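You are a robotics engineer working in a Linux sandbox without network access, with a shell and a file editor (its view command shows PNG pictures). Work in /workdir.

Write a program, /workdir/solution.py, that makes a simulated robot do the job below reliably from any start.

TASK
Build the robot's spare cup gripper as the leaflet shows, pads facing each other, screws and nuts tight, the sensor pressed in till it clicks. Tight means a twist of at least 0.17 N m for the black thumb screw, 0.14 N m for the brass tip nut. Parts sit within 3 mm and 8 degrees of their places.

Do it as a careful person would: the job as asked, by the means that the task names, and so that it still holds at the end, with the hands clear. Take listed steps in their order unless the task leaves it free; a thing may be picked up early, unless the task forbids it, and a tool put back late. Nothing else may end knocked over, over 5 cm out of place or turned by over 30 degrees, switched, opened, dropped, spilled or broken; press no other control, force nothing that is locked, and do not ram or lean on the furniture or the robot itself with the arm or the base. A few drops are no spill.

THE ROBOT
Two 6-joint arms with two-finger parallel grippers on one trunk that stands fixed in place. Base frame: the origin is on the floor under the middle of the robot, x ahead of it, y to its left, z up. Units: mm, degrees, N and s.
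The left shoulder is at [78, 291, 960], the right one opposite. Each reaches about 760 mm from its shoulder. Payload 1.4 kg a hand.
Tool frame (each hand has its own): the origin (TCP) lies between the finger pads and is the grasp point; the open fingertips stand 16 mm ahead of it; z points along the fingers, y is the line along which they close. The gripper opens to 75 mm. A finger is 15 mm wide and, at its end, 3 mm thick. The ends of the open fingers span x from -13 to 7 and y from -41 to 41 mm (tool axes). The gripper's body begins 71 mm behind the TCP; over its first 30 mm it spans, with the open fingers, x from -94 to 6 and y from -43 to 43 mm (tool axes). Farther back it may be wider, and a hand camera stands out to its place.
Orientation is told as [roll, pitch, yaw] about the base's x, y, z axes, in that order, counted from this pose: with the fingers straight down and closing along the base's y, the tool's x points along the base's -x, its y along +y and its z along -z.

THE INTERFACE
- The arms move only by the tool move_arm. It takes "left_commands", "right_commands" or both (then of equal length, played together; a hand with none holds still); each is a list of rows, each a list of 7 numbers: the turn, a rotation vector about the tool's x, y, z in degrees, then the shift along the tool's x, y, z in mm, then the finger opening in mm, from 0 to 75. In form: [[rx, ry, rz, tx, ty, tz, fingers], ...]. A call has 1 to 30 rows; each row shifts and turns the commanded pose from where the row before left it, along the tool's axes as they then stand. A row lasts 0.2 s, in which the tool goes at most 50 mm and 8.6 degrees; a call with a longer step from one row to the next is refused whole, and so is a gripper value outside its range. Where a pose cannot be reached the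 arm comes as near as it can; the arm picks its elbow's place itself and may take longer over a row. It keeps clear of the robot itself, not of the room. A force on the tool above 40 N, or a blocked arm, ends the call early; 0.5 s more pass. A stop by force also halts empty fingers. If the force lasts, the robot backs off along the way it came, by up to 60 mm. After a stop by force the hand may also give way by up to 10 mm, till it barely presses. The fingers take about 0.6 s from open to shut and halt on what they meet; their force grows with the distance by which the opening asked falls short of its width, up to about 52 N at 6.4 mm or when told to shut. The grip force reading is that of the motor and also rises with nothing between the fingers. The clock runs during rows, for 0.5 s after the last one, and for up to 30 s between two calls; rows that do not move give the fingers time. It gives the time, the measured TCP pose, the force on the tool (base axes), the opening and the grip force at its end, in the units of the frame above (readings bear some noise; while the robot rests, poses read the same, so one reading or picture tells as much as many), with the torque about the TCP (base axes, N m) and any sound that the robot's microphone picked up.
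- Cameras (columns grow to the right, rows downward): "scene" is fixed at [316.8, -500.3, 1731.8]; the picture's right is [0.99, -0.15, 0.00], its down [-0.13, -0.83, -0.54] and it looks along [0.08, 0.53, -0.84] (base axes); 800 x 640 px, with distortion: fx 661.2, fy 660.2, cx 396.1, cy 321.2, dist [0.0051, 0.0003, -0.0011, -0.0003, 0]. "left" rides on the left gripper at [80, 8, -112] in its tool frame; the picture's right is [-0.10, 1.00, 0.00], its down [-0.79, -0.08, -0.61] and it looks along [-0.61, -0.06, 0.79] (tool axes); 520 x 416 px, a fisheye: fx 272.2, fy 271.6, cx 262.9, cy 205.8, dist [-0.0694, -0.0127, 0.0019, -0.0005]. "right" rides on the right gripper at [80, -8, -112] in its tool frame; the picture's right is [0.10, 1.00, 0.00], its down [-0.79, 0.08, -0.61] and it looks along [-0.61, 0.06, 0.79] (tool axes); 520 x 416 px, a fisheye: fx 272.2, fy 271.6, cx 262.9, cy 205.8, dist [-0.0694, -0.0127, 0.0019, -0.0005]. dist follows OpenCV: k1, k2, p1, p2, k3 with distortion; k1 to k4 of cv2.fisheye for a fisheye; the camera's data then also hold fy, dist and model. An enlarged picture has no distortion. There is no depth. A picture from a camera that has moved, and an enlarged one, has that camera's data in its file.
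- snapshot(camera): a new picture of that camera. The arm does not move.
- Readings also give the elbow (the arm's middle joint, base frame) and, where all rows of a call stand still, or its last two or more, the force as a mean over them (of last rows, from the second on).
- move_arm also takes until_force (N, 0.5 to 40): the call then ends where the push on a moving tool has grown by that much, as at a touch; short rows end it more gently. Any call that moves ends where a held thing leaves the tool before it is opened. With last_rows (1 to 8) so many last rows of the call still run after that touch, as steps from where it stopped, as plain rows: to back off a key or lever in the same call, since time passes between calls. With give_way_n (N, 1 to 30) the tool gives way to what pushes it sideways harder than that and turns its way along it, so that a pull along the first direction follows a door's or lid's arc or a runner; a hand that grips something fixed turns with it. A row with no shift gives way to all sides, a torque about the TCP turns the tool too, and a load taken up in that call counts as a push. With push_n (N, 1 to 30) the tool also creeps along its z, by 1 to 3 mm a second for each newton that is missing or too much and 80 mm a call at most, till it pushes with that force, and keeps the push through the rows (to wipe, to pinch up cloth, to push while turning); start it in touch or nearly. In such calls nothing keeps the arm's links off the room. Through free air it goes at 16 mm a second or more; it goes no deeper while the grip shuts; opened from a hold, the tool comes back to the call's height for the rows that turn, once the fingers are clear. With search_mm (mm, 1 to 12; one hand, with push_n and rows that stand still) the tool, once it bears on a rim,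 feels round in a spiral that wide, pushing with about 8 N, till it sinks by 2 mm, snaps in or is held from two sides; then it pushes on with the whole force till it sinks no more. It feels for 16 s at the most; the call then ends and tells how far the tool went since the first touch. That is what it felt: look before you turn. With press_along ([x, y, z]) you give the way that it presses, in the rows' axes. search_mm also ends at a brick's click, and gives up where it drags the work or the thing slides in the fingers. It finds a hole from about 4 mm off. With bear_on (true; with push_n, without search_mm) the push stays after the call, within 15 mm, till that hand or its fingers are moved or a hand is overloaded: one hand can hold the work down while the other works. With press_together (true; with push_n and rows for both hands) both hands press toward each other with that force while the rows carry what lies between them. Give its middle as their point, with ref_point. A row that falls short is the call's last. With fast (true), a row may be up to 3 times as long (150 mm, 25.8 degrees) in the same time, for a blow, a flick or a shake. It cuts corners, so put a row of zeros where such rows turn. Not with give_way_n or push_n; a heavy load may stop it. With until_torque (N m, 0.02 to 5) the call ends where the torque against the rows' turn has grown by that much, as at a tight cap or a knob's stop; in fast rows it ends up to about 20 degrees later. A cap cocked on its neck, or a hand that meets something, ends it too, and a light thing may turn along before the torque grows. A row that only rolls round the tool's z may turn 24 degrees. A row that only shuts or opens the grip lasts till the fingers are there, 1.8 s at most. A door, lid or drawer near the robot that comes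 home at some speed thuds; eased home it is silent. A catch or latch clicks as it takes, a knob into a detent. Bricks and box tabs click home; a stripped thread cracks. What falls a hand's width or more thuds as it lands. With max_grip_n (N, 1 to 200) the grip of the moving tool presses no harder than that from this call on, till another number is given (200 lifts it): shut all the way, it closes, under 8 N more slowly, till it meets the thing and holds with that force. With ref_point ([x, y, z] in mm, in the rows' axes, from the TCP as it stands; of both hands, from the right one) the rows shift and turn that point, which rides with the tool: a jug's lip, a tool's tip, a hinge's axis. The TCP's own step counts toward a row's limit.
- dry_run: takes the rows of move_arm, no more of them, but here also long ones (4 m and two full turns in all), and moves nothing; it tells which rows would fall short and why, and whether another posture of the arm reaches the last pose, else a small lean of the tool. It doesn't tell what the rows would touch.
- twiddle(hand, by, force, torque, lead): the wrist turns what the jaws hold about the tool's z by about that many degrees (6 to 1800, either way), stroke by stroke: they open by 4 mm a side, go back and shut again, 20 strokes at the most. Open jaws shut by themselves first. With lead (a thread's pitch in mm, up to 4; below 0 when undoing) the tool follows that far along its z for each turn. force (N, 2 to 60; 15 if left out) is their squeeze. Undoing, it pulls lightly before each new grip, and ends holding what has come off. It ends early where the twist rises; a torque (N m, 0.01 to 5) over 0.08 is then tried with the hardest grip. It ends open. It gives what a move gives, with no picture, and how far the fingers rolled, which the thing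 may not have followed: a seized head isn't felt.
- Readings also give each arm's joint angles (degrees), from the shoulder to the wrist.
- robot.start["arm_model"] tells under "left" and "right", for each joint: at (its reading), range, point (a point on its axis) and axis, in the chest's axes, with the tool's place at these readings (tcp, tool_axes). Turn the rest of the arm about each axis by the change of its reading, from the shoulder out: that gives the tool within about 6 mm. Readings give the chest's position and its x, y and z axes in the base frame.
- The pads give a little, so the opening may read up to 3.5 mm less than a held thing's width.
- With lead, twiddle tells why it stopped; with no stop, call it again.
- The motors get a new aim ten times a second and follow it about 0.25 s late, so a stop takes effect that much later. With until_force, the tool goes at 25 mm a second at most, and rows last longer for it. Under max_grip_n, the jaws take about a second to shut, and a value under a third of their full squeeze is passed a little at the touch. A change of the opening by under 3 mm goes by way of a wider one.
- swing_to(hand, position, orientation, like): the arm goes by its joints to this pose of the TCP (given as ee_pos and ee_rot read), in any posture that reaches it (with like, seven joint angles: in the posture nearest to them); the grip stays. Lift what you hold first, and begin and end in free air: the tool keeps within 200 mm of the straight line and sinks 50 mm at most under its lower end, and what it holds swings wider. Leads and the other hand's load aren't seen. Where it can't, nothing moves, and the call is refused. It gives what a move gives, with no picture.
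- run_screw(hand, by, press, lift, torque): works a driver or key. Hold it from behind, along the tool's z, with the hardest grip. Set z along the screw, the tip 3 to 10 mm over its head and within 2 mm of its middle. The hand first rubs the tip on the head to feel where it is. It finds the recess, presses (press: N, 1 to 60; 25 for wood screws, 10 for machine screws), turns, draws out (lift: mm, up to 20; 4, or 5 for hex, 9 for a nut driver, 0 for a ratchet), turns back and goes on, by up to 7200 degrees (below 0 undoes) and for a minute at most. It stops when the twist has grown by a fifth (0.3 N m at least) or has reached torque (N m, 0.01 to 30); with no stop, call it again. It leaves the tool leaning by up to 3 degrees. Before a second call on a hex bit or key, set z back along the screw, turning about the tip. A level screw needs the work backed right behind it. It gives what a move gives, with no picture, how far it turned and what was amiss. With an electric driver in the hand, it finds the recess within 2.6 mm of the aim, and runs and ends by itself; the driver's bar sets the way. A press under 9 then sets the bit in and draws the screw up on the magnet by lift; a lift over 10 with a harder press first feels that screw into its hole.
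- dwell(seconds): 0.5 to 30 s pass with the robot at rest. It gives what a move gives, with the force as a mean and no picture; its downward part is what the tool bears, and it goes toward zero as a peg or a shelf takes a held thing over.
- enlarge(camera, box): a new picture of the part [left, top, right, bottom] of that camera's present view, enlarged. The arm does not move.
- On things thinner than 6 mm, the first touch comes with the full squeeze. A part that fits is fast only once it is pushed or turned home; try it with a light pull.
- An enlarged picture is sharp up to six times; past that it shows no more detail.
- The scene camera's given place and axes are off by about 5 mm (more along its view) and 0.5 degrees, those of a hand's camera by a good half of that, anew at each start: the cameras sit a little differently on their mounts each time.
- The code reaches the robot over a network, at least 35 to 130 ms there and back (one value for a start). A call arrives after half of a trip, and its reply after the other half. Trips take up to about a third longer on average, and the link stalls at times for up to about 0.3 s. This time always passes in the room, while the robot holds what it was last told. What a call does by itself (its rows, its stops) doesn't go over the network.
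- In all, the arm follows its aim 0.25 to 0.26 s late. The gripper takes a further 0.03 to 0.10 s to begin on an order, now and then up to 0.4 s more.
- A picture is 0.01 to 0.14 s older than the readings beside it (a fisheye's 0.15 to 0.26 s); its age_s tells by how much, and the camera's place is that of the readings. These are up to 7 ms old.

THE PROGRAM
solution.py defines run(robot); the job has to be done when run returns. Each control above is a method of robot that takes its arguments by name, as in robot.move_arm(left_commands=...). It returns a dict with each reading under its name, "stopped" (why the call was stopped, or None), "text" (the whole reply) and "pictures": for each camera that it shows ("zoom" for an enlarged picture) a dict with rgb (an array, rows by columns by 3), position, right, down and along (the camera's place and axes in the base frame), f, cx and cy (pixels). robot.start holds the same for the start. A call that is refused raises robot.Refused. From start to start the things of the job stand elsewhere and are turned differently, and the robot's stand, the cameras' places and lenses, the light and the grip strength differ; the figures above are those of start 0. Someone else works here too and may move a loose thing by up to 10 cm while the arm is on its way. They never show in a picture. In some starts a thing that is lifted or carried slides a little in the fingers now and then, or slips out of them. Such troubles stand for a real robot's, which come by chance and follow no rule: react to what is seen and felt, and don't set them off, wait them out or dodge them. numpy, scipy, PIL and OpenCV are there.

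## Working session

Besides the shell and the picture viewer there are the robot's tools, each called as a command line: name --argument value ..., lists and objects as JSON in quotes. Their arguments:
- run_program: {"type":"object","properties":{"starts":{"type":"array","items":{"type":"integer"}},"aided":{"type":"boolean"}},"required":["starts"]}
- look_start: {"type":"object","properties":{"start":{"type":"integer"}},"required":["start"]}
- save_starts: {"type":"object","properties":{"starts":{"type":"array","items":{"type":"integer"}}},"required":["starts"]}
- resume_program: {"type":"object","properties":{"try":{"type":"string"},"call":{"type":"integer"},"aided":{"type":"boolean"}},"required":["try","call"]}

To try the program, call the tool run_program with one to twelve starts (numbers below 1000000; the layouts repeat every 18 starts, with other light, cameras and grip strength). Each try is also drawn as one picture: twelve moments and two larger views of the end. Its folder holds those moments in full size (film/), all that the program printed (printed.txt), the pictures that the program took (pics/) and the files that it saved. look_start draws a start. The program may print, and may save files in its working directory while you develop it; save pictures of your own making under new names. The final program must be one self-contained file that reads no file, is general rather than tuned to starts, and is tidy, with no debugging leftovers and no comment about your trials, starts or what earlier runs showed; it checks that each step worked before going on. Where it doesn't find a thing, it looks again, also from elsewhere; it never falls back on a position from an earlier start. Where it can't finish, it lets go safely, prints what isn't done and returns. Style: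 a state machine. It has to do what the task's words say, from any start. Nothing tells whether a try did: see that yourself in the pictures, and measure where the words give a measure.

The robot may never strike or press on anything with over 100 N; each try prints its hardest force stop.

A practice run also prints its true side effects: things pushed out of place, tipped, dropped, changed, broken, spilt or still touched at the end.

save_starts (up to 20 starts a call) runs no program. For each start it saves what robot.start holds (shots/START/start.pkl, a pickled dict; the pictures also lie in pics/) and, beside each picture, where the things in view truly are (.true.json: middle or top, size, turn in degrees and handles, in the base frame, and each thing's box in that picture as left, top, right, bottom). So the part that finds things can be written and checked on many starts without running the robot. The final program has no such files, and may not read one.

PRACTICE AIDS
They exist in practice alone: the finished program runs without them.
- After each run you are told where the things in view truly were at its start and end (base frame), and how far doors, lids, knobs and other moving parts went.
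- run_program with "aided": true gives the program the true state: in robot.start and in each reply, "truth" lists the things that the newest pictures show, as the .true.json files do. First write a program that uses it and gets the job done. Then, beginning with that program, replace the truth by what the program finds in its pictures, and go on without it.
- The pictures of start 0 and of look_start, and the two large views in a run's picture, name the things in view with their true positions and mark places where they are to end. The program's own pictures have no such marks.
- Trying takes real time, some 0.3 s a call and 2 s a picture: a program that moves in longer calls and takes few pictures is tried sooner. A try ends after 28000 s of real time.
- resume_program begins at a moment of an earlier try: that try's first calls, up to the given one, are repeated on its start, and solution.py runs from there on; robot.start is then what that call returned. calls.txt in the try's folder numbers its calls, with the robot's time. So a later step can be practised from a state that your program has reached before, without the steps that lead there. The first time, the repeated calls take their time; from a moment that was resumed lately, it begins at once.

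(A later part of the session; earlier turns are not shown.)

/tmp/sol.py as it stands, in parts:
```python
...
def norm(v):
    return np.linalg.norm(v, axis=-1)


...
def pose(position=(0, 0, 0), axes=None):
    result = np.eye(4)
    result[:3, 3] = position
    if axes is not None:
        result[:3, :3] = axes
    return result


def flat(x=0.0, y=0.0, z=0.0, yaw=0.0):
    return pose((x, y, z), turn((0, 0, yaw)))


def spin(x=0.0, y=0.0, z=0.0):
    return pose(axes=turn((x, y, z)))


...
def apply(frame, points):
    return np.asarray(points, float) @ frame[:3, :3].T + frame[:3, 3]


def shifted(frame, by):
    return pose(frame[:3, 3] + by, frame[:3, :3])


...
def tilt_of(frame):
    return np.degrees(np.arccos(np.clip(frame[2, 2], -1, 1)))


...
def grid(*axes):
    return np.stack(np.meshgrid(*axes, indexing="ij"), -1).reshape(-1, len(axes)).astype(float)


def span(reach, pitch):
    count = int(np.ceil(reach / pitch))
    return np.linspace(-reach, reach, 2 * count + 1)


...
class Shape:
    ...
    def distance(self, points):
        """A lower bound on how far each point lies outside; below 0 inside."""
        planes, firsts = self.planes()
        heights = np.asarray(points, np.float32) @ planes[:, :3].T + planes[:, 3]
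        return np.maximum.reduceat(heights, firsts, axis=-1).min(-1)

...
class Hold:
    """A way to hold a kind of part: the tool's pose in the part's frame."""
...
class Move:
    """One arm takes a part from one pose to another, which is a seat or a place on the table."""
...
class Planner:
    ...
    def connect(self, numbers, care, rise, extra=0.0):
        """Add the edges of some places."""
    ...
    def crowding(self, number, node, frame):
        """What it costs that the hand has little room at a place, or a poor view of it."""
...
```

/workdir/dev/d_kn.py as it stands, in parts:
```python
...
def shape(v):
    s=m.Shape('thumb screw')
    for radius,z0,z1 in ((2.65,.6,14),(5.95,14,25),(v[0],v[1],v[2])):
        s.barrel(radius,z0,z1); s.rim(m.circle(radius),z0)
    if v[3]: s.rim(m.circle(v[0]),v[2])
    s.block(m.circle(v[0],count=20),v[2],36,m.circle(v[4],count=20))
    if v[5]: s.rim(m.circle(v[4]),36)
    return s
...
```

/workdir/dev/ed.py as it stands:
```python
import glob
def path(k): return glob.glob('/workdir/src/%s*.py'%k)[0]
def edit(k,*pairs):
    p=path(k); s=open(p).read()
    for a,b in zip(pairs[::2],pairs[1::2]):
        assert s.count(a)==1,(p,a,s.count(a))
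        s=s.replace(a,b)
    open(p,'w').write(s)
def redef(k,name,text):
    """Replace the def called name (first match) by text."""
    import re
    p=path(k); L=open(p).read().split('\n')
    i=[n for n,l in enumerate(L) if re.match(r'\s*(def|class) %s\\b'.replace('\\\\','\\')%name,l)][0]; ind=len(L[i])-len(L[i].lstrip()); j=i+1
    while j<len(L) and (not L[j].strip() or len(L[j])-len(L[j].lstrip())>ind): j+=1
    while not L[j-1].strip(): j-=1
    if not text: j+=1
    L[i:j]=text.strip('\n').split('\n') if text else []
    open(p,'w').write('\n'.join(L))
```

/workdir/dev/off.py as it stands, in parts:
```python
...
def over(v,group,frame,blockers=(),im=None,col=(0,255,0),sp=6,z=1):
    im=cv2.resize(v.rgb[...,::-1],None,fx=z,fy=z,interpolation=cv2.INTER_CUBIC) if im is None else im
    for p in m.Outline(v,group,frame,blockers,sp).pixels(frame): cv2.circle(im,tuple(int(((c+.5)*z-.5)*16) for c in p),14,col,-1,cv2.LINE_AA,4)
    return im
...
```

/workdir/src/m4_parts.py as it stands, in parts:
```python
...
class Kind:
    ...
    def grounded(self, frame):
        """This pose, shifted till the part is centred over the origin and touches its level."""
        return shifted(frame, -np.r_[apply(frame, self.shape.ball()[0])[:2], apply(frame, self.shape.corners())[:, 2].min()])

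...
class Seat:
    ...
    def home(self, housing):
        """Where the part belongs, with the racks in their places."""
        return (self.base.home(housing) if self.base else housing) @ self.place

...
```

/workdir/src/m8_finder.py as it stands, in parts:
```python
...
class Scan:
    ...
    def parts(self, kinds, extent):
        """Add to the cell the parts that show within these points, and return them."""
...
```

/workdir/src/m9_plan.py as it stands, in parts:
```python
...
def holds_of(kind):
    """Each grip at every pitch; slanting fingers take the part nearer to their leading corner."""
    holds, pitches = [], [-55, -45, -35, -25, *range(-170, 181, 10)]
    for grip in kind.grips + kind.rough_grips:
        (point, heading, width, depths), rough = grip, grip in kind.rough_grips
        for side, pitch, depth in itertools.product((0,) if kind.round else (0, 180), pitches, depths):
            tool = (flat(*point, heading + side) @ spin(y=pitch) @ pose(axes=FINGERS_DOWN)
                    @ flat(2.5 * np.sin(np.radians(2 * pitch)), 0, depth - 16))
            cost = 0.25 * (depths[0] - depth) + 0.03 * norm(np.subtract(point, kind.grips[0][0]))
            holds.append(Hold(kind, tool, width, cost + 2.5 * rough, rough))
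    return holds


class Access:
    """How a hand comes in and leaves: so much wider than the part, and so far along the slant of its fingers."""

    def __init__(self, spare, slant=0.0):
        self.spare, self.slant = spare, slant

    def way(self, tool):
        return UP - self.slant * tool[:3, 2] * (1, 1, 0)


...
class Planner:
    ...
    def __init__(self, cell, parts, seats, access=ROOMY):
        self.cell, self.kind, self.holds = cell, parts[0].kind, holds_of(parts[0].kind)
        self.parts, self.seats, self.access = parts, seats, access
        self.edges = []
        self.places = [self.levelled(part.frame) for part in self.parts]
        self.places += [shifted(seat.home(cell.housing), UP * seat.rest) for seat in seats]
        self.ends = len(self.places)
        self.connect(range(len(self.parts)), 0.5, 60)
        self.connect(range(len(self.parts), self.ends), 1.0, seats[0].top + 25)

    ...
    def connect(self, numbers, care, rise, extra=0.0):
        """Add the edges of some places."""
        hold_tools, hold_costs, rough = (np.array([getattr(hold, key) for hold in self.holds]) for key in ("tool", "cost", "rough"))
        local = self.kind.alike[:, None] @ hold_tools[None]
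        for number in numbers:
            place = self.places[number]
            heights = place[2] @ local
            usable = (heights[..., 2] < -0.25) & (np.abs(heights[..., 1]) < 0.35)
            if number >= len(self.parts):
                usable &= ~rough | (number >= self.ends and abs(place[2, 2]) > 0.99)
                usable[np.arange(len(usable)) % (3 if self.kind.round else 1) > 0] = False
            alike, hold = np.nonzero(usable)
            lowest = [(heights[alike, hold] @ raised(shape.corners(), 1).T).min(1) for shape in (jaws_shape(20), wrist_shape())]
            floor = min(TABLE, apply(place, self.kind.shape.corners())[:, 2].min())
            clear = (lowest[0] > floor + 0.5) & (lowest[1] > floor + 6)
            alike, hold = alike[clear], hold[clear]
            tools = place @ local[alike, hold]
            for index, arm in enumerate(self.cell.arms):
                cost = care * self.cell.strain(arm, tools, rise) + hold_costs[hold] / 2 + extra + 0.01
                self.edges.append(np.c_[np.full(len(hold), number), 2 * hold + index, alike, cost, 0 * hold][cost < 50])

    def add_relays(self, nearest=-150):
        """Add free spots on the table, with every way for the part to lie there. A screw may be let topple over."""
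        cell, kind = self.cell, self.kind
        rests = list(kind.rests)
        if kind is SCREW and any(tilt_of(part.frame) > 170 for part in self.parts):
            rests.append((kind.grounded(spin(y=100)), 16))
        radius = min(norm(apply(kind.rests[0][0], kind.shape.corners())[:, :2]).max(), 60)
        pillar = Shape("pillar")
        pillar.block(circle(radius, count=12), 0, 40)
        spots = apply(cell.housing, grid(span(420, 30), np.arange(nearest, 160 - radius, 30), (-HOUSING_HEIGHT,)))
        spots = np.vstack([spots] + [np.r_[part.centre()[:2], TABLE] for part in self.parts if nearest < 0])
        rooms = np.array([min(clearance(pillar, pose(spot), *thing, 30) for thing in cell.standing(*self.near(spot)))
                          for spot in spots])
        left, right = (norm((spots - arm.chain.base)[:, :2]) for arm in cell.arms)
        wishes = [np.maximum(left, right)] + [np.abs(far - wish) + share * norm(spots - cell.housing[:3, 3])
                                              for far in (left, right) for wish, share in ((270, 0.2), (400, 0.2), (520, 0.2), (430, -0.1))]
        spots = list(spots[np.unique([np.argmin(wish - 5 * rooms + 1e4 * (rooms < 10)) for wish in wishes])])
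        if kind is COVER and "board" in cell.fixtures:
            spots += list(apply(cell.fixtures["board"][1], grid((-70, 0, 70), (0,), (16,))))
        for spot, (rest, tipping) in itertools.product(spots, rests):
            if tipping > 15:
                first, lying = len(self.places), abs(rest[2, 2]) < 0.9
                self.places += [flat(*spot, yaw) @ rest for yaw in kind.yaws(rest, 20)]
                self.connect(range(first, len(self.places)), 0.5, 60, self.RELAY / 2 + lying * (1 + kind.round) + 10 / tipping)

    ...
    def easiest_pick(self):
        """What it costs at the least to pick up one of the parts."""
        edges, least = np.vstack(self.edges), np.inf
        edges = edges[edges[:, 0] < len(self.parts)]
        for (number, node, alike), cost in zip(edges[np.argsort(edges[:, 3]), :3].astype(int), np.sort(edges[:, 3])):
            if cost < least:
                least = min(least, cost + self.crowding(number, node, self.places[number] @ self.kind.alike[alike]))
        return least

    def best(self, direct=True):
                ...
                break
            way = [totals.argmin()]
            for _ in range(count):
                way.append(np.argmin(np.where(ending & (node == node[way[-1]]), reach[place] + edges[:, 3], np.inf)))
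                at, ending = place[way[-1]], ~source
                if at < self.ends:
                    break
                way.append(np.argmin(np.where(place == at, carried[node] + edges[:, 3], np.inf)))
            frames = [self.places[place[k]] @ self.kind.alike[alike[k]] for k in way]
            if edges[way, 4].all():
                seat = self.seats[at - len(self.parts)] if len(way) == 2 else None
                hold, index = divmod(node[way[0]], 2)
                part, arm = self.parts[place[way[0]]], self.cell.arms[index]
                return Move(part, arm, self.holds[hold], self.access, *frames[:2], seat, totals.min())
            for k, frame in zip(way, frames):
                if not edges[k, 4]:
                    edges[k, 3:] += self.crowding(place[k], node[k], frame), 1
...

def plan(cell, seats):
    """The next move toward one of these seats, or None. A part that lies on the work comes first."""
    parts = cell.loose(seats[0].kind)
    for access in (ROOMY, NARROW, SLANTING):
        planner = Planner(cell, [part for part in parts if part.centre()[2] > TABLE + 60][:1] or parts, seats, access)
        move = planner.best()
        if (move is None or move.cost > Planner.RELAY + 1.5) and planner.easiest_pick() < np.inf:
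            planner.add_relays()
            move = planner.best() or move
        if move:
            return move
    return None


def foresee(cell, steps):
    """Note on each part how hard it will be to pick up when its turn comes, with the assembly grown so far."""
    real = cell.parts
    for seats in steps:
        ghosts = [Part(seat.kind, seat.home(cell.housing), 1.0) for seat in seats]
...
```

```bash
cd /workdir; cat src/m4_parts.py
```

```text
from m3_shapes import *


# ----------------------------------------------------------------------------
# The kit. A part's origin lies at its foot, on the axis that it goes in along; x points to the housing's middle.
# ----------------------------------------------------------------------------

TABLE = 740.0
HOUSING_HEIGHT = 70.0


def housing_shape():
    shape, outer, pocket = Shape("housing"), rect(-114, 114, -28, 28, 8), rect(-78, 78, -19.5, 19.5)
    for outline, z in ((outer, 0), (outer, -37), (pocket, 0), (pocket, -9.75)):
        shape.rim(outline, z)
    shape.pierced(outer, pocket, -9.75, 0)
    shape.block(outer, -37, -9.75)
    for side in (1, -1):
        shape.rim(circle(3.4, 102 * side), 0)
        shape.rim(circle(3.2, 86 * side, -17 * side), 0)
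    shape.block(square(6), -9.75, -2.4)
    shape.rim(square(6), -2.4)
    shape.rim(square(4), -0.9)
    shape.block(circle(28, count=12), -61, -37)
    shape.block(circle(40, count=16), -61, -53)
    shape.box(rect(-89.3, 89.3, -59.2, 59.2), -70, -61)
    for x, y in grid((-78, 78), (-48, 48)):
        shape.rim(circle(4.3, x, y), -59.5)
    return shape


def pinion_shape():
    shape, bore = Shape("pinion"), square(6.5)
    angles = np.radians(np.arange(16)[:, None] * 22.5 + [-8.9, -3, 3, 8.9]).ravel()
    teeth = np.c_[np.cos(angles), np.sin(angles)] * np.tile([8.62, 10.2, 10.2, 8.62], 16)[:, None]
    shape.rim(teeth, 9)
    shape.rim(bore, 9)
    shape.rim(bore, 0)
    shape.pierced(circle(8.6, count=16), bore, 0, 9)
    return shape


def rack_shape():
    shape = Shape("jaw rack")
    shape.box(rect(-11, 82, 9.9, 18.9), 0.3, 9.7)
    shape.box(rect(-10.9, 10.5, -9.3, 9.9), 0.3, 9.7)
    for side, z0, z1, z2 in ((16, 9.7, 16.8, 18.2), (11.9, 18.2, 79.5, 81)):
        shape.box(square(side), z0, z1)
        shape.block(square(side), z1, z2, square(side - 2))
        shape.rim(square(side - 2), z2)
    shape.barrel(2.6, 81, 91)
    shape.cone(2.6, 91, 1.7, 93)
    return shape


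def dowel_shape():
    shape = Shape("dowel")
    shape.barrel(3, 2, 24)
    shape.cone(3, 24, 2, 26)
    shape.cone(3, 2, 2, 0)
    return shape


def cover_shape():
    shape, outer = Shape("cover"), rect(-114, 114, -28, 28, 8)
    shape.rim(outer, 0.2)
    shape.rim(outer, 6)
    shape.rim(circle(5), 6)
    for side in (1, -1):
        window = side * rect(42, 74, -8.4, 8.4)
        shape.rim(window, 6)
        shape.rim(window, 0.2)
        shape.rim(circle(3.4, 102 * side), 6)
        shape.rim(circle(3.25, 86 * side, -17 * side), 6)
        shape.pierced(side * np.maximum(outer, (0, -28)), window, 0, 6)
    return shape


def screw_shape():
    shape = Shape("thumb screw")
    for radius, z0, z1 in ((2.65, 0.6, 14), (5.95, 14, 25), (11.95, 25, 35)):
        shape.barrel(radius, z0, z1)
        shape.rim(circle(radius), z0)
    shape.rim(circle(11.95), 35)
    shape.block(circle(11.9, count=20), 35, 36, circle(10.85, count=20))
    return shape


def sensor_shape():
    shape = Shape("sensor")
    for radius, z0, z1 in ((4.6, 0, 5), (11, 5, 16.8)):
        shape.barrel(radius, z0, z1)
        shape.rim(circle(radius), z0)
    shape.cone(11, 16.8, 9.55, 19)
    shape.rim(circle(11), 16.8)
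    shape.rim(circle(6.55), 19)
    return shape


def finger_shape():
    shape, outer, bore = Shape("finger"), rect(-9.9, 17, -11.85, 11.85), square(12.7)
    half = np.array([(-9.9, 11.85), (17, 11.85), (17, 4.55), (14.5, 4.55), (14.5, 8), (9.95, 8)])
    shape.rim(np.vstack([half, half[::-1] * (1, -1)]), 56)
    shape.rim(bore, 56)
    shape.rim(bore, 0)
    shape.rim(outer, 0)
    shape.uprights(outer, 0, 56)
    shape.line((17, 4.55, 56), (17, 4.55, 11.2), (17, -4.55, 11.2), (17, -4.55, 56))
    shape.pierced(rect(-9.9, 9.95, -11.85, 11.85), bore, 0, 56)
    shape.block(rect(9, 17, -11.85, 11.85), 0, 11.2)
    for side in (1, -1):
        shape.block(rect(9, 17, 8 * side, 11.85 * side), 0, 56)
        shape.block(rect(14.5, 17, 4.55 * side, 11.85 * side), 0, 56)
    return shape


def pad_shape():
    shape, face = Shape("pad"), np.array([(0, 15.9), (7.35, 15.9), (3.9, 0), (7.35, -15.9), (0, -15.9)])
    shape.rim(face, 0)
    shape.rim(face, 45)
    shape.uprights(face, 0, 45)
    for side in (1, -1):
        shape.block(np.vstack([face[:3], [(0, -0.2), (3.9, -0.2)]]) * (1, side), 0, 45)
    shape.box(rect(-7.35, -3.8, -7.57, 7.57), 0.8, 44.2)
    shape.box(rect(-4, 0.1, -4.05, 4.05), 0.8, 44.2)
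    return shape


def plate_shape():
    shape, outer, bore = Shape("tip plate"), rect(-10, 20, -12, 12, 3), square(13)
    for outline, z in itertools.product((outer, bore), (0, 9)):
        shape.rim(outline, z)
    for x, y in grid((-7, 17), (-9, 9)):
        shape.barrels.append((np.array([x, y]), 3, 0, 9))
    shape.pierced(outer, bore, 0, 9)
    return shape


def nut_shape():
    shape = Shape("tip nut")
    shape.barrel(8.3, 0, 4)
    shape.barrels.append((np.zeros(2), 11.35, 4, 13))
    shape.block(circle(11, count=20), 4, 13)
    shape.block(circle(11, count=20), 13, 14, circle(10.1, count=20))
    for radius, z in ((3.9, 0), (8.3, 0), (11, 4), (11.1, 13), (10.15, 14), (3.9, 14)):
        shape.rim(circle(radius), z)
    return shape


@functools.lru_cache(None)
def jaws_shape(opening):
    """The robot's own fingers, in the tool's frame."""
    jaw, tip = Shape("jaw"), [(5.7, 0, 15.8), (5.7, 2.85, 15.8), (-5.35, 2.85, 16), (-5.35, 0, 16)]
    waist = [(6, 0, 3.1), (6, 7.75, -12.35), (-24.4, 7.75, -12.35), (-16.9, 0, 3.1)]
    root = [(6, 3.2, -50), (6, 23.4, -50), (-52, 23.4, -50), (-57.5, 2.95, -42)]
    jaw.line(root[3], waist[3], tip[3], tip[0], tip[1], waist[1], root[1])
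    jaw.hull(tip + waist)
    jaw.hull(waist + root)
    jaw.hull(root + list(grid((6, -80), (3, 25), (-54,))))
    jaw.hull(grid((6, -94), (2, 25), (-54, -72)))
    shape = Shape("jaws")
    shape.add(jaw, flat(y=opening / 2))
    shape.add(jaw, np.diag([1.0, -1, 1, 1]) @ flat(y=opening / 2))
    shape.hull(grid((6, -94), (-45, 45), (-68, -100)))
    return shape


@functools.lru_cache(None)
def wrist_shape():
    """What rides behind the fingers: the motors, and the camera on its stalk."""
    shape = Shape("wrist")
    shape.block(circle(31, -44, count=8), -140, -100)
    shape.block(circle(48, -44, count=8), -205, -135)
    shape.block(rect(-20, 85, -14, 14), -134, -116)
    shape.hull([(x, y, z) for x, z in ((90, -102), (68, -119), (85, -142), (108, -124)) for y in (-23, 23)])
    return shape


def board_shape():
    shape, outer = Shape("board"), rect(-125, 125, -60, 60, 3)
    shape.block(outer, 0, 16)
    shape.rim(outer, 0)
    for outline in [outer] + BOARD_HOLES:
        shape.rim(outline, 16)
    return shape


def cradle_shape():
    shape = Shape("cradle")
    shape.block(rect(-100, 100, -8, 8), -12, -0.5)
    for x in (-30, 30):
        shape.block(rect(x - 5, x + 5, -34, 34), -12, -0.5)
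    return shape


def leaflet_shape():
    shape = Shape("leaflet")
    face = [(-211, 0, 2), (211, 0, 2), (211, -151.5, 264), (-211, -151.5, 264)]
    shape.line(*face, face[0])
    shape.hull(face + [(x, y - 5, z - 2) for x, y, z in face])
    shape.block(rect(-211, 211, -190, -5), 0, 2)
    return shape


class Kind:
    """One sort of part.

    colour: its hue against the table's, how far that may stray, and its darkest and lightest tone.
    turns: how many turns about its axis look alike (0: it is round). flips: it looks alike upside down.
    grips: for each, the point that the pads close on, their heading, the width, and how far behind
    the fingertips that point may lie. rough_grips will only do for fetching it: it may turn in them.
    """

    def __init__(self, shape, count, weight_centre, colour, grips, rough_grips=(), turns=1, flips=False):
        self.name, self.shape, self.count, self.colour = shape.name, shape, count, colour
        self.grips, self.rough_grips = grips, list(rough_grips)
        self.weight_centre = np.array(weight_centre, float)
        self.height = shape.corners()[:, 2].max()
        self.round = turns == 0
        self.turns = turns
        self.alike = [flat(yaw=yaw) for yaw in np.arange(0, 360, 360 / (turns or 72))]
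        if flips:
            self.alike += [turned @ flat(z=self.height) @ spin(x=180) for turned in self.alike]
        self.alike = np.array(self.alike)

    def rests(self):
        """The poses in which it can lie on a level face, centred over the origin, each with its angle of tipping."""
        corners, rests = self.shape.corners(), []
        for down in np.vstack([-UP, UP, np.unique(ConvexHull(corners).equations[:, :3].round(3), axis=0)]):
            down = unit((norm(down[:2]), 0, down[2]) if self.round or self.turns > 2 else down)
            axis = np.cross(down, -UP)
            frame = spin(*unit(axis if norm(axis) > 1e-6 else (0, 1, 0)) * np.degrees(np.arccos(-down[2])))
            points, weight = apply(frame, corners), apply(frame, self.weight_centre)
            floor = points[:, 2].min()
            foot = cv2.convexHull(points[points[:, 2] < floor + 0.9, :2].astype(np.float32))
            tipping = np.degrees(np.arctan2(cv2.pointPolygonTest(foot, tuple(weight[:2]), True), weight[2] - floor))
            if not rests or tipping > (4 if self.round else 10) and all((self.alike[:, :3, :3] @ rest[2, :3] @ down).min() > -0.99 for rest, _ in rests):
                rests.append((self.grounded(frame), tipping))
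        return rests

    def leanings(self):
        """Poses at all tilts, for a part that has fallen against something."""
        leanings = []
        for tilt, yaw in grid(np.arange(0, 181, 15), np.arange(0, 360, 5)):
            frame = spin(y=tilt) @ flat(yaw=yaw)
            if all((self.alike[:, :3, :3] @ other[2, :3] @ frame[2, :3]).max() < (0.97 if self.round else 0.95) for other in leanings):
                leanings.append(self.grounded(frame))
        return leanings

    def grounded(self, frame):
        """This pose, shifted till the part is centred over the origin and touches its level."""
        return shifted(frame, -np.r_[apply(frame, self.shape.ball()[0])[:2], apply(frame, self.shape.corners())[:, 2].min()])

    def yaws(self, rest, pitch):
        """The turns of a resting part about the vertical that differ from one another."""
        if abs(rest[2, 2]) < 0.99:
            return np.arange(0, 360, pitch)
        return np.arange(0, 360 / self.turns if self.turns else 1, pitch)

    def nearest(self, frame, other):
        """Of the poses that look like frame, the one that is turned least from the other."""
        choices = frame @ self.alike
        best = choices[np.argmax(np.einsum("nij,ij->n", choices[:, :3, :3], other[:3, :3]))]
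        return best @ flat(yaw=yaw_of(inv(best) @ other)) if self.round else best


DOWEL_HOLES = [flat(100, 30, 6), flat(50, 30, 6)]
BOARD_HOLES = ([circle(3.5, *spot) for spot in ((100, 30), (50, 30), (100, -32), (40, -32))] + [circle(5.5, -20, -32)]
               + [rect(x - 8.2, x + 8.2, y - 16.5, y + 16.5) for x, y in ((-35, 30), (-95, 5))])
BRASS, ORANGE, BLUE, WOOD = (92, 25, -9, 9), (55, 25, -9, 9), (222, 20, -9, 9), (105, 35, 0.3, 9)
STEEL, WHITE, GREY, BLACK = (217, 45, -9, 9), (217, 45, -0.1, 9), (217, 45, -0.8, 1), (265, 95, -9, 0.35)

HOUSING, CRADLE, LEAFLET = housing_shape(), cradle_shape(), leaflet_shape()
BOARD = Kind(board_shape(), 1, (0, 0, 8), WOOD, [])
PINION = Kind(pinion_shape(), 1, (0, 0, 4.5), BRASS,
              [((0, 0, 5.5), heading, 20, (3.5, 2, 0.5)) for heading in (0, 22.5, 45, 67.5)], turns=4, flips=True)
RACK = Kind(rack_shape(), 2, (12.5, 5, 23.5), STEEL,
            [((0, 0, z), heading, 12, (9, 3)) for z in (68, 45) for heading in (0, 90)],
            [((0, 0, z), heading, 16, (9,)) for z in (68, 45) for heading in (25, 65, 115, 155)])
DOWEL = Kind(dowel_shape(), 2, (0, 0, 13), STEEL, [((0, 0, 21), 0, 6, (6, 4, 2, 0.7, -0.3))], turns=0, flips=True)
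COVER = Kind(cover_shape(), 1, (0, 0, 3), BLUE, [((x, 0, 3.5), 0, 56, (6, 3, 1.5, -0.2)) for x in (0, 12, 24)], turns=2)
SCREW = Kind(screw_shape(), 2, (0, 0, 26), BLACK, [((0, 0, 30.5), 0, 24, (3, 1.5, 0))], [((0, 0, 19), 0, 12, (3,))], turns=0)
SENSOR = Kind(sensor_shape(), 1, (0, 0, 11.5), BLACK, [((0, 0, 13), 0, 22, (3.5, 2))], turns=0)
FINGER = Kind(finger_shape(), 2, (3, 0, 27), WHITE,
              [((3.5, 0, z), heading, width, (9, 5)) for z in (44, 28, 12) for heading, width in ((0, 24), (90, 27))],
              [((3.5, 0, z), heading, 33, (9, 2)) for z in (48, 28) for heading in (22, 68, 112, 158)])
PAD = Kind(pad_shape(), 2, (0.5, 0, 22.5), ORANGE, [((3.7, 0, 34), 0, 32, (9, 4, 0))],
           [((0, 0, 38), heading, 15 + abs(heading - 90) // 4, (9, 2)) for heading in (55, 72, 90, 108, 125)], flips=True)
PLATE = Kind(plate_shape(), 2, (6.5, 0, 4.5), GREY,
             [((5, 0, 4.5), heading, width, (2.5, 1, -0.5)) for heading, width in ((0, 24), (90, 30))],
             [((5, 0, 4.5), heading, 35, (2, 0.5)) for heading in (22, 68, 112, 158)], flips=True)
NUT = Kind(nut_shape(), 2, (0, 0, 7.5), BRASS, [((0, 0, 9), 0, 22, (6, 4, 2))], turns=0)
KINDS = [PINION, RACK, DOWEL, COVER, SCREW, SENSOR, FINGER, PAD, PLATE, NUT]
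THREADED = [SCREW, NUT]


class Seat:
    """Where one part goes: its place on the housing, or on the part in another seat.

    Heights over that place: the part comes in sideways above top, has to pass a close fit at each of the entries,
    and is let go at rest. A screw or nut rests on its thread, and the cover slides down its dowels by itself.
    """

    def __init__(self, kind, place, entries, base=None, top=0.0, rest=0.0):
        self.kind, self.place, self.entries, self.base = kind, place, entries, base
        self.top, self.rest = max(top, entries[0]), rest
        self.part, self.fastened = None, False

    def root(self):
        return self.base.root() if self.base else self

    def home(self, housing):
        """Where the part belongs, with the racks in their places."""
        return (self.base.home(housing) if self.base else housing) @ self.place

    def frame(self, housing):
        return (self.base.part.frame if self.base else housing) @ self.place


def leaflet_steps():
    """The seats, step by step as the leaflet lists them; within a step the order is free."""
    ends = flat(), flat(yaw=180)
    racks = [Seat(RACK, end @ flat(-58, -0.1, -10), [10]) for end in ends]
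    fingers = [Seat(FINGER, flat(z=18.2), [63], rack, top=75) for rack in racks]
    return [[Seat(PINION, flat(z=-9.8), [9])],
            racks,
            [Seat(DOWEL, end @ flat(-86, 17, -10), [10]) for end in ends],
            [Seat(COVER, flat(), [71, 16], top=83, rest=6)],
            [Seat(SCREW, end @ flat(-102, 0, -8), [14], rest=6.2) for end in ends],
            [Seat(SENSOR, flat(z=1), [5])],
            fingers,
            [Seat(PAD, flat(17.3, 0, 10.2), [46], finger) for finger in fingers],
            [Seat(PLATE, flat(z=74.2), [7], rack, top=19) for rack in racks],
            [Seat(NUT, flat(z=83.2), [10], rack, rest=7.3) for rack in racks]]
```

```bash
cd /workdir; cat src/m1_geom.py; cat src/m3_shapes.py
```

```text
import functools
import itertools
import re

import cv2
import numpy as np
from scipy.spatial import ConvexHull
from scipy.spatial.transform import Rotation


# ----------------------------------------------------------------------------
# Poses: 4 x 4 matrices in mm; angles in degrees
# ----------------------------------------------------------------------------

UP = np.array([0.0, 0.0, 1.0])
FINGERS_DOWN = np.diag([-1.0, 1.0, -1.0])


def norm(v):
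    return np.linalg.norm(v, axis=-1)


def unit(v):
    v = np.asarray(v, float)
    return v / np.maximum(norm(v), 1e-12)[..., None]


def wrap(angle, period=360.0):
    return (angle + period / 2) % period - period / 2


def turn(vector):
    return cv2.Rodrigues(np.radians(np.asarray(vector, float)))[0]


def turn_of(matrix):
    return Rotation.from_matrix(matrix).as_rotvec(degrees=True)


def pose(position=(0, 0, 0), axes=None):
    result = np.eye(4)
    result[:3, 3] = position
    if axes is not None:
        result[:3, :3] = axes
    return result


def flat(x=0.0, y=0.0, z=0.0, yaw=0.0):
    return pose((x, y, z), turn((0, 0, yaw)))


def spin(x=0.0, y=0.0, z=0.0):
    return pose(axes=turn((x, y, z)))


def inv(frame):
    return np.linalg.inv(frame)


def apply(frame, points):
    return np.asarray(points, float) @ frame[:3, :3].T + frame[:3, 3]


def shifted(frame, by):
    return pose(frame[:3, 3] + by, frame[:3, :3])


def step(vector):
    """The pose of a shift (first three numbers) and a turn (last three)."""
    return pose(vector[:3], turn(vector[3:]))


def step_of(frame):
    return np.r_[frame[:3, 3], turn_of(frame[:3, :3])]


def gap(a, b):
    """Distance and angle between two poses."""
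    between = step_of(inv(a) @ b)
    return norm(between[:3]), norm(between[3:])


def blend(a, b, share):
    return a @ step(step_of(inv(a) @ b) * share)


def yaw_of(frame):
    return np.degrees(np.arctan2(frame[1, 0] - frame[0, 1], frame[0, 0] + frame[1, 1]))


def tilt_of(frame):
    return np.degrees(np.arccos(np.clip(frame[2, 2], -1, 1)))


def carry_step(frame):
    """The matrix that tells a step of this frame as a step of the frame it is given in."""
    axes = frame[:3, :3]
    return np.block([[axes, np.radians(np.cross(frame[:3, 3], axes.T).T)], [np.zeros((3, 3)), axes]])


def grid(*axes):
    return np.stack(np.meshgrid(*axes, indexing="ij"), -1).reshape(-1, len(axes)).astype(float)


def span(reach, pitch):
    count = int(np.ceil(reach / pitch))
    return np.linspace(-reach, reach, 2 * count + 1)


def turns(vectors):
    """Many turns at once, as poses."""
    result = np.tile(np.eye(4), (len(vectors), 1, 1))
    result[:, :3, :3] = Rotation.from_rotvec(vectors, degrees=True).as_matrix()
    return result


def orbit(frame, centre, angles):
    """A frame, turned by each of these angles about the vertical through a point."""
    return pose(centre) @ turns(np.outer(angles, UP)) @ pose(-centre) @ frame
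from m1_geom import *


# ----------------------------------------------------------------------------
# Shapes: edges to match in pictures, convex blocks that hide edges and need clearance
# ----------------------------------------------------------------------------

def rect(x0, x1, y0, y1, radius=0.0):
    corners = [(x1, y1), (x0, y1), (x0, y0), (x1, y0)]
    if not radius:
        return np.array(corners, float)
    arcs = []
    for k, (corner, inward) in enumerate(zip(corners, [(-1, -1), (1, -1), (1, 1), (-1, 1)])):
        angles = np.radians(np.linspace(0, 90, 7) + 90 * k)
        arcs.append(corner + radius * (np.array(inward) + np.c_[np.cos(angles), np.sin(angles)]))
    return np.vstack(arcs)


def square(side, x=0.0, y=0.0):
    return rect(x - side / 2, x + side / 2, y - side / 2, y + side / 2)


def circle(radius, x=0.0, y=0.0, count=60):
    angles = np.linspace(0, 2 * np.pi, count, endpoint=False)
    return np.c_[x + radius * np.cos(angles), y + radius * np.sin(angles)]


def raised(outline, z):
    return np.c_[outline, np.full(len(outline), float(z))]


class Shape:
    def __init__(self, name):
        self.name = name
        self.paths, self.barrels, self.blocks = [], [], []
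        self.cache = {}

    def line(self, *points):
        self.paths.append(np.array(points, float))

    def rim(self, outline, z):
        self.line(*raised(np.vstack([outline, outline[:1]]), z))

    def uprights(self, outline, z0, z1):
        for x, y in outline:
            self.line((x, y, z0), (x, y, z1))

    def hull(self, points):
        hull = ConvexHull(points)
        self.blocks.append((hull.points[hull.vertices], np.unique(hull.equations.round(5), axis=0)))

    def block(self, outline, z0, z1, top=None):
        self.hull(np.vstack([raised(outline, z0), raised(outline if top is None else top, z1)]))

    def box(self, outline, z0, z1):
        self.block(outline, z0, z1)
        self.rim(outline, z0)
        self.rim(outline, z1)
        self.uprights(outline, z0, z1)

    def pierced(self, outer, inner, z0, z1):
        """Four blocks round a rectangular opening."""
        low, high = inner.min(0), inner.max(0)
        for axis in (0, 1):
            for clamp, limit in ((np.minimum, low[axis]), (np.maximum, high[axis])):
                part = outer.copy()
                part[:, axis] = clamp(part[:, axis], limit)
                self.block(part, z0, z1)

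    def barrel(self, radius, z0, z1, x=0.0, y=0.0):
        self.barrels.append((np.array([x, y]), radius, z0, z1))
        self.block(circle(radius, x, y, 20), z0, z1)

    def cone(self, r0, z0, r1, z1):
        self.block(circle(r0, count=20), z0, z1, circle(r1, count=20))
        self.rim(circle(r1), z1)

    def add(self, other, place):
        """Take in the edges and blocks of another shape; place may mirror it."""
        for path in other.paths:
            self.line(*apply(place, path))
        for points, _ in other.blocks:
            self.hull(apply(place, points))

    def corners(self):
        if "corners" not in self.cache:
            self.cache["corners"] = np.vstack([points for points, _ in self.blocks])
        return self.cache["corners"]

    def ball(self):
        """The centre and radius of a ball that holds the shape."""
        if "ball" not in self.cache:
            centre = (self.corners().min(0) + self.corners().max(0)) / 2
            self.cache["ball"] = centre, norm(self.corners() - centre).max()
        return self.cache["ball"]

    def cloud(self):
        """Points along the edges of all blocks."""
        if "cloud" not in self.cache:
            strands = [self.corners()]
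            for points, planes in self.blocks:
                touching = (np.abs(points @ planes[:, :3].T + planes[:, 3]) < 0.01).astype(int)
                for a, b in zip(*np.nonzero(np.triu(touching @ touching.T, 1) > 1)):
                    count = min(int(norm(points[a] - points[b]) / 7), 20)
                    strands.append(np.linspace(points[a], points[b], count + 2)[1:-1])
            points = np.vstack(strands)
            self.cache["cloud"] = points[np.unique((points / 2).round(), axis=0, return_index=True)[1]]
        return self.cache["cloud"]

    def planes(self):
        if "planes" not in self.cache:
            sizes = [len(planes) for _, planes in self.blocks]
            self.cache["planes"] = (np.vstack([planes for _, planes in self.blocks]).astype(np.float32),
                                    np.cumsum([0] + sizes[:-1]))
        return self.cache["planes"]

    def distance(self, points):
        """A lower bound on how far each point lies outside; below 0 inside."""
        planes, firsts = self.planes()
        heights = np.asarray(points, np.float32) @ planes[:, :3].T + planes[:, 3]
        return np.maximum.reduceat(heights, firsts, axis=-1).min(-1)

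    def hides(self, points, eye, grow):
        """Which of the points this shape, grown by so much, hides from the eye."""
        planes, firsts = self.planes()
        heights = points.astype(np.float32) @ planes[:, :3].T + (planes[:, 3] - np.float32(grow))
        rates = (planes[:, :3] @ eye + planes[:, 3] - grow).astype(np.float32) - heights
        rates[np.abs(rates) < 1e-6] = 1e-6
        crossing = -heights / rates
        enter = np.maximum.reduceat(np.where(rates < 0, crossing, 0), firsts, axis=1)
        leave = np.minimum.reduceat(np.where(rates > 0, crossing, 1), firsts, axis=1)
        return (np.maximum(enter, 0) < np.minimum(leave, 1)).any(1)

    def edge_points(self, eye, spacing):
        """Points on the edges that the eye sees, their directions and the number of their edge."""
        spacing = 2 ** (round(2 * np.log2(spacing)) / 2)
        if spacing not in self.cache:
            self.cache[spacing] = [along_path(path, spacing) for path in self.paths]
        strands = list(self.cache[spacing])
        for centre, radius, z0, z1 in self.barrels:
            away = eye[:2] - centre
            opening = np.arccos(min(1.0, radius / max(norm(away), 1e-6)))
            for angle in np.arctan2(away[1], away[0]) + np.array([opening, -opening]):
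                x, y = centre + radius * np.array([np.cos(angle), np.sin(angle)])
                strands.append(along_path(np.array([(x, y, z0), (x, y, z1)]), spacing))
        points = np.vstack([strand[0] for strand in strands])
        directions = np.vstack([strand[1] for strand in strands])
        numbers = np.repeat(np.arange(len(strands)), [len(strand[0]) for strand in strands])
        across = norm(np.cross(directions, unit(points - eye)))
        seen = (np.arange(len(points)) * 0.618 % 1 < across + 0.1) & (across > 0.15)
        seen[seen] = ~self.hides(points[seen], eye, -0.06)
        return points[seen], directions[seen], numbers[seen]


def along_path(path, spacing):
    legs = np.diff(path, axis=0)
    ends = np.r_[0, np.cumsum(norm(legs))]
    count = max(int(round(ends[-1] / spacing)), 8 if len(path) > 8 else 1)
    at = (np.arange(count) + 0.5) * ends[-1] / count
    leg = np.searchsorted(ends, at) - 1
    directions = unit(legs)[leg]
    return path[leg] + directions * (at - ends[leg])[:, None], directions


def clearance(shape, frame, other, other_frame, enough):
    """The room between two shapes, as far as it is less than enough."""
    between = inv(frame) @ other_frame
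    (centre, radius), (other_centre, other_radius) = shape.ball(), other.ball()
    if norm(apply(between, other_centre) - centre) > radius + other_radius + enough:
        return enough
    room = enough
    for solid, probe, place in ((shape, other, between), (other, shape, inv(between))):
        centre, radius = probe.ball()
        if solid.distance(apply(place, centre)) > radius + enough:
            return enough
        points = apply(place, probe.cloud())
        near = ((points > solid.corners().min(0) - enough) & (points < solid.corners().max(0) + enough)).all(1)
        if near.any():
            room = min(room, float(solid.distance(points[near]).min()))
    return room


def hidden(points, eye, shape, frame, grow=0.0):
    """Which of the points a placed shape hides from the eye."""
    centre, radius = shape.ball()
    result = np.zeros(len(points), bool)
    rays, towards = unit(points - eye), apply(frame, centre) - eye
    near = towards @ towards - np.maximum(rays @ towards, 0) ** 2 < (radius + grow) ** 2
    if near.any():
        back = inv(frame)
        result[near] = shape.hides(apply(back, points[near]), apply(back, eye), grow)
    return result
```

```bash
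cd /workdir/dev; cat > e1.py <<'EOF'
from ed import *
edit('m9',
'''class Access:
''','''def makeshift_holds(part):
    """Holds with level jaws from all round, however the part lies."""
    kind, holds = part.kind, []
    between_pads = grid((-8, 0, 6), span(38, 1), (0, 8, 12, 15))
    points = {point for point, *_ in kind.grips + kind.rough_grips} | {tuple(kind.weight_centre)}
    for point, (heading, pitch, depth) in itertools.product(points, grid(np.arange(0, 360, 15), span(60, 12), (7, 2))):
        tool = inv(part.frame) @ pitched(apply(part.frame, point), heading, pitch, depth)
        across = between_pads[kind.shape.distance(apply(tool, between_pads)) < 0, 1]
        if len(across) > 20 and np.ptp(across) < 60:
            cost = 0.04 * np.ptp(across) + 0.03 * norm(point - kind.weight_centre) + 0.1 * (7 - depth)
            holds.append(Hold(kind, tool @ flat(y=across.min() + np.ptp(across) / 2), int(np.ptp(across)) + 1, cost, True))
    return holds


class Access:
''',
'''@functools.lru_cache(None)
def holds_of(kind):
    """Each grip at every pitch; slanting fingers take the part nearer to their leading corner."""
''','''def pitched(point, heading, pitch, depth):
    """The tool's pose for closing on a point; slanting fingers take it nearer to their leading corner."""
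    return flat(*point, heading) @ spin(y=pitch) @ pose(axes=FINGERS_DOWN) @ flat(2.5 * np.sin(np.radians(2 * pitch)), 0, depth - 16)


@functools.lru_cache(None)
def holds_of(kind):
    """Each grip at every pitch."""
''',
'''            tool = (flat(*point, heading + side) @ spin(y=pitch) @ pose(axes=FINGERS_DOWN)
                    @ flat(2.5 * np.sin(np.radians(2 * pitch)), 0, depth - 16))
''','',
'holds.append(Hold(kind, tool, width, cost + 2.5 * rough, rough))','holds.append(Hold(kind, pitched(point, heading + side, pitch, depth), width, cost + 2.5 * rough, rough))',
'''        self.cell, self.kind, self.holds = cell, parts[0].kind, holds_of(parts[0].kind)
        self.parts, self.seats, self.access = parts, seats, access
        self.edges = []
''','''        self.cell, self.parts, self.seats, self.access = cell, parts, seats, access
        self.kind, self.edges = parts[0].kind, []
        self.lay_out()

    def lay_out(self):
        self.holds, self.alike = holds_of(self.kind), self.kind.alike
''',
'''        self.places += [shifted(seat.home(cell.housing), UP * seat.rest) for seat in seats]''','''        self.places += [shifted(seat.home(self.cell.housing), UP * seat.rest) for seat in self.seats]''',
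'1.0, seats[0].top + 25)','1.0, self.seats[0].top + 25)',
'local = self.kind.alike[:, None] @ hold_tools[None]','local = self.alike[:, None] @ hold_tools[None]',
'self.places[number] @ self.kind.alike[alike]','self.places[number] @ self.alike[alike]',
'self.places[place[k]] @ self.kind.alike[alike[k]]','self.places[place[k]] @ self.alike[alike[k]]',
'''    def add_relays(self, nearest=-150):
        """Add free spots on the table, with every way for the part to lie there. A screw may be let topple over."""
        cell, kind = self.cell, self.kind
        rests = list(kind.rests)
        if kind is SCREW and any(tilt_of(part.frame) > 170 for part in self.parts):
            rests.append((kind.grounded(spin(y=100)), 16))
''','''    def rests(self):
        """The ways to set the part down, each with its angle of tipping. A screw may be let topple over."""
        on_its_head = self.kind is SCREW and any(tilt_of(part.frame) > 170 for part in self.parts)
        return self.kind.rests + [(self.kind.grounded(spin(y=100)), 16)] * on_its_head

    def add_relays(self, nearest=-150):
        """Add free spots on the table, with every way for the part to lie there."""
        cell, kind = self.cell, self.kind
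''',
'itertools.product(spots, rests):','itertools.product(spots, self.rests()):',
'''def plan(cell, seats):
''','''class Rescue(Planner):
    """Fetches a part that its proper holds can't get at: with any hold, to a free spot, where it settles as it will."""

    def lay_out(self):
        self.holds, self.alike = makeshift_holds(self.parts[0]), np.eye(4)[None]
        self.places, self.ends = [self.parts[0].frame], 1
        self.connect([0], 0.5, 60)
        self.add_relays()

    def rests(self):
        return [(self.kind.grounded(self.places[0]), 16)]

    def best(self):
        edges, least, best = np.vstack(self.edges), np.inf, None
        edges = edges[np.argsort(edges[:, 3])]
        place, node = edges[:, :2].astype(int).T
        for k in np.flatnonzero(place == 0):
            if edges[k, 3] < least and (cost := edges[k, 3] + self.crowding(0, node[k], self.places[0])) < least:
                ends = (end for end in place[(node == node[k]) & (place > 0)] if self.crowding(end, node[k], self.places[end]) < 0.5)
                if end := next(ends, None):
                    arm, hold = self.cell.arms[node[k] % 2], self.holds[node[k] // 2]
                    least, best = cost, Move(self.parts[0], arm, hold, self.access, self.places[0], self.places[end], None, cost)
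        return best


def plan(cell, seats):
''',
'''        if move:
            return move
    return None


def foresee''','''        if move:
            return move
    for access, part in itertools.product((ROOMY, SLANTING), parts):
        if move := Rescue(cell, [part], seats, access).best():
            return move
    return None


def foresee''')
EOF
python e1.py; export OMP_NUM_THREADS=1; cat t1.py | head -30; cat off.py; time python t4.py 040s180 040s186 040s190
```

```text
from off import *
import time,re
def noplan(a):
    """call numbers of the choose states that ended without a plan"""
    return [int(l.split()[0]) for l in open(rundir(a)+'/log.txt') if 'SETBACK no arm can bring' in l]
if __name__=='__main__':
  for s in sys.argv[1:]:
    a='039s'+s; L=open(rundir(a)+'/log.txt').read().split('\n')
    print('==',s,[re.sub(r"'(name|size)': [^:]*, '","'",l.split('TRUTH')[1]) for l in L if 'TRUTH' in l][-1:])
    for i,l in [(i,l) for i,l in enumerate(L) if 'SETBACK no arm can bring' in l][:3]:
        k=re.search('bring the (.*) to',l)[1]; st=[x for x in L[:i] if ' stock ' in x][-1]
        print('  ',l.split()[0],[re.sub(r'array|np.float64| +',' ',x) for x in re.findall(r"\('%s', (.*?\)\))"%k,st)])
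"""Load a checkpoint offline; replay recorded pictures."""
from util import *
import glob,json,harness
from sf import picmap,rundir,fits
M=harness.mods(); m=M[0]
class Rep:
    class Refused(Exception): pass
    def __init__(s,run): s.pm=picmap(run); s.n=0
    def pic(s,n):
        f=s.pm[n]; j=json.load(open(f[:-4]+'.json')); j['rgb']=cv2.imread(f)[...,::-1].copy(); return j
    def enlarge(s,camera,box):
        s.n=min(k for k in s.pm if k>s.n); return dict(text='',stopped=None,pictures=dict(zoom=s.pic(s.n)))
def load(a,n):
    run=rundir(a); R=Rep(run); fixed={'robot':R}
    for k in m.KINDS+[m.BOARD]: fixed['k'+k.name]=k; fixed['s'+k.name]=k.shape
    for s in (m.HOUSING,m.CRADLE,m.LEAFLET): fixed['s'+s.name]=s
    class U(pickle.Unpickler):
        def persistent_load(s,k): return fixed[k]
    fs=sorted(glob.glob(run+'/ck_*.pkl'),key=lambda f:int(f.split('ck_')[1].split('_')[0]))
    f=[f for f in fs if int(f.split('ck_')[1].split('_')[0])<=n][-1]
    job,nm,R.n=U(open(f,'rb')).load(); harness.upgrade(job,m); return job,nm,R
SH={k.name:k.shape for k in m.KINDS+[m.BOARD]}; SH.update({s.name:s for s in (m.HOUSING,m.CRADLE,m.LEAFLET,m.platform_shape(),m.wrist_shape())})
def refit_data(a,n,name=None):
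    """The recorded fits that use picture n: views, group, start frame, slack, blockers, result."""
    run=rundir(a); R=Rep(run); out=[]
    for r in fits(run):
        if any(v['n']==n for v in r['views']) and name in (None,r['name']): out.append(revive(r,R))
    return out
def revive(r,R):
    V=[]
    for v in r['views']:
        sc=[]
        for nm,p,g,b in v['screens']:
            if b is None: s=SH[nm]
            else: s=m.Shape(nm); s.blocks=b
            sc.append((s,p,g))
        V.append(m.View(R.pic(v['n']),v['camera'],sc)); V[-1].n=v['n']
    return dict(r,views=V,group=[(SH[s],p) for s,p in r['group']],blockers=[(SH[s],p,g) for s,p,g in r['blockers']])
def over(v,group,frame,blockers=(),im=None,col=(0,255,0),sp=6,z=1):
    im=cv2.resize(v.rgb[...,::-1],None,fx=z,fy=z,interpolation=cv2.INTER_CUBIC) if im is None else im
    for p in m.Outline(v,group,frame,blockers,sp).pixels(frame): cv2.circle(im,tuple(int(((c+.5)*z-.5)*16) for c in p),14,col,-1,cv2.LINE_AA,4)
    return im
def up(im): return np.ascontiguousarray(im[::-1,::-1]) if im.shape[0]==im.shape[1] else im
{'pinion': [(0, 62), (90, 21)], 'jaw rack': [(0, 30), (94, 26), (100, 55), (94, 28)], 'dowel': [(0, 9), (90, 30)], 'cover': [(0, 84), (180, 84)], 'thumb screw': [(0, 6), (180, 47), (90, 5), (69, 16)], 'sensor': [(0, 22), (180, 52), (90, 17), (123, 6), (38, 14)], 'finger': [(0, 24), (180, 22), (90, 43), (90, 47), (90, 47), (90, 40)], 'pad': [(0, 17), (90, 44), (90, 67)], 'tip plate': [(0, 69), (90, 15), (90, 21), (90, 18)], 'tip nut': [(0, 48), (180, 57), (90, 17), (56, 10)]}
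040s180 finger [-295. -165.  -56.] 90 None pick inf 3.5s
edges 3
(-17.7, [-17.7, -17.3, -4.2, 8.0], 50, np.float64(5.8), True)
(-17.6, [-17.3, -17.6, -6.7, 8.0], 50, np.float64(5.4), True)
(-13.0, [-13.0, -13.0, -4.0, 8.0], 50, np.float64(6.5), True)
040s186 pad [-157. -144.  -63.] 90 None pick inf 2.3s
edges 4
(-17.9, [-17.6, -17.9, -18.4, -9.9], 50, np.float64(3.5), True)
(-16.1, [-15.0, -16.1, -15.9, -12.4], 50, np.float64(3.1), True)
(-8.5, [-8.3, -8.5, -8.8, -7.1], 50, np.float64(4.8), True)
(-6.7, [-6.4, -6.7, -6.9, -6.3], 50, np.float64(4.7), True)
040s190 pad [166.  77. -62.] 90 ('left', np.float64(22.4), False, [10, 10]) pick inf 1.8s
real	0m8.933s
user	0m8.653s
sys	0m0.105s
```

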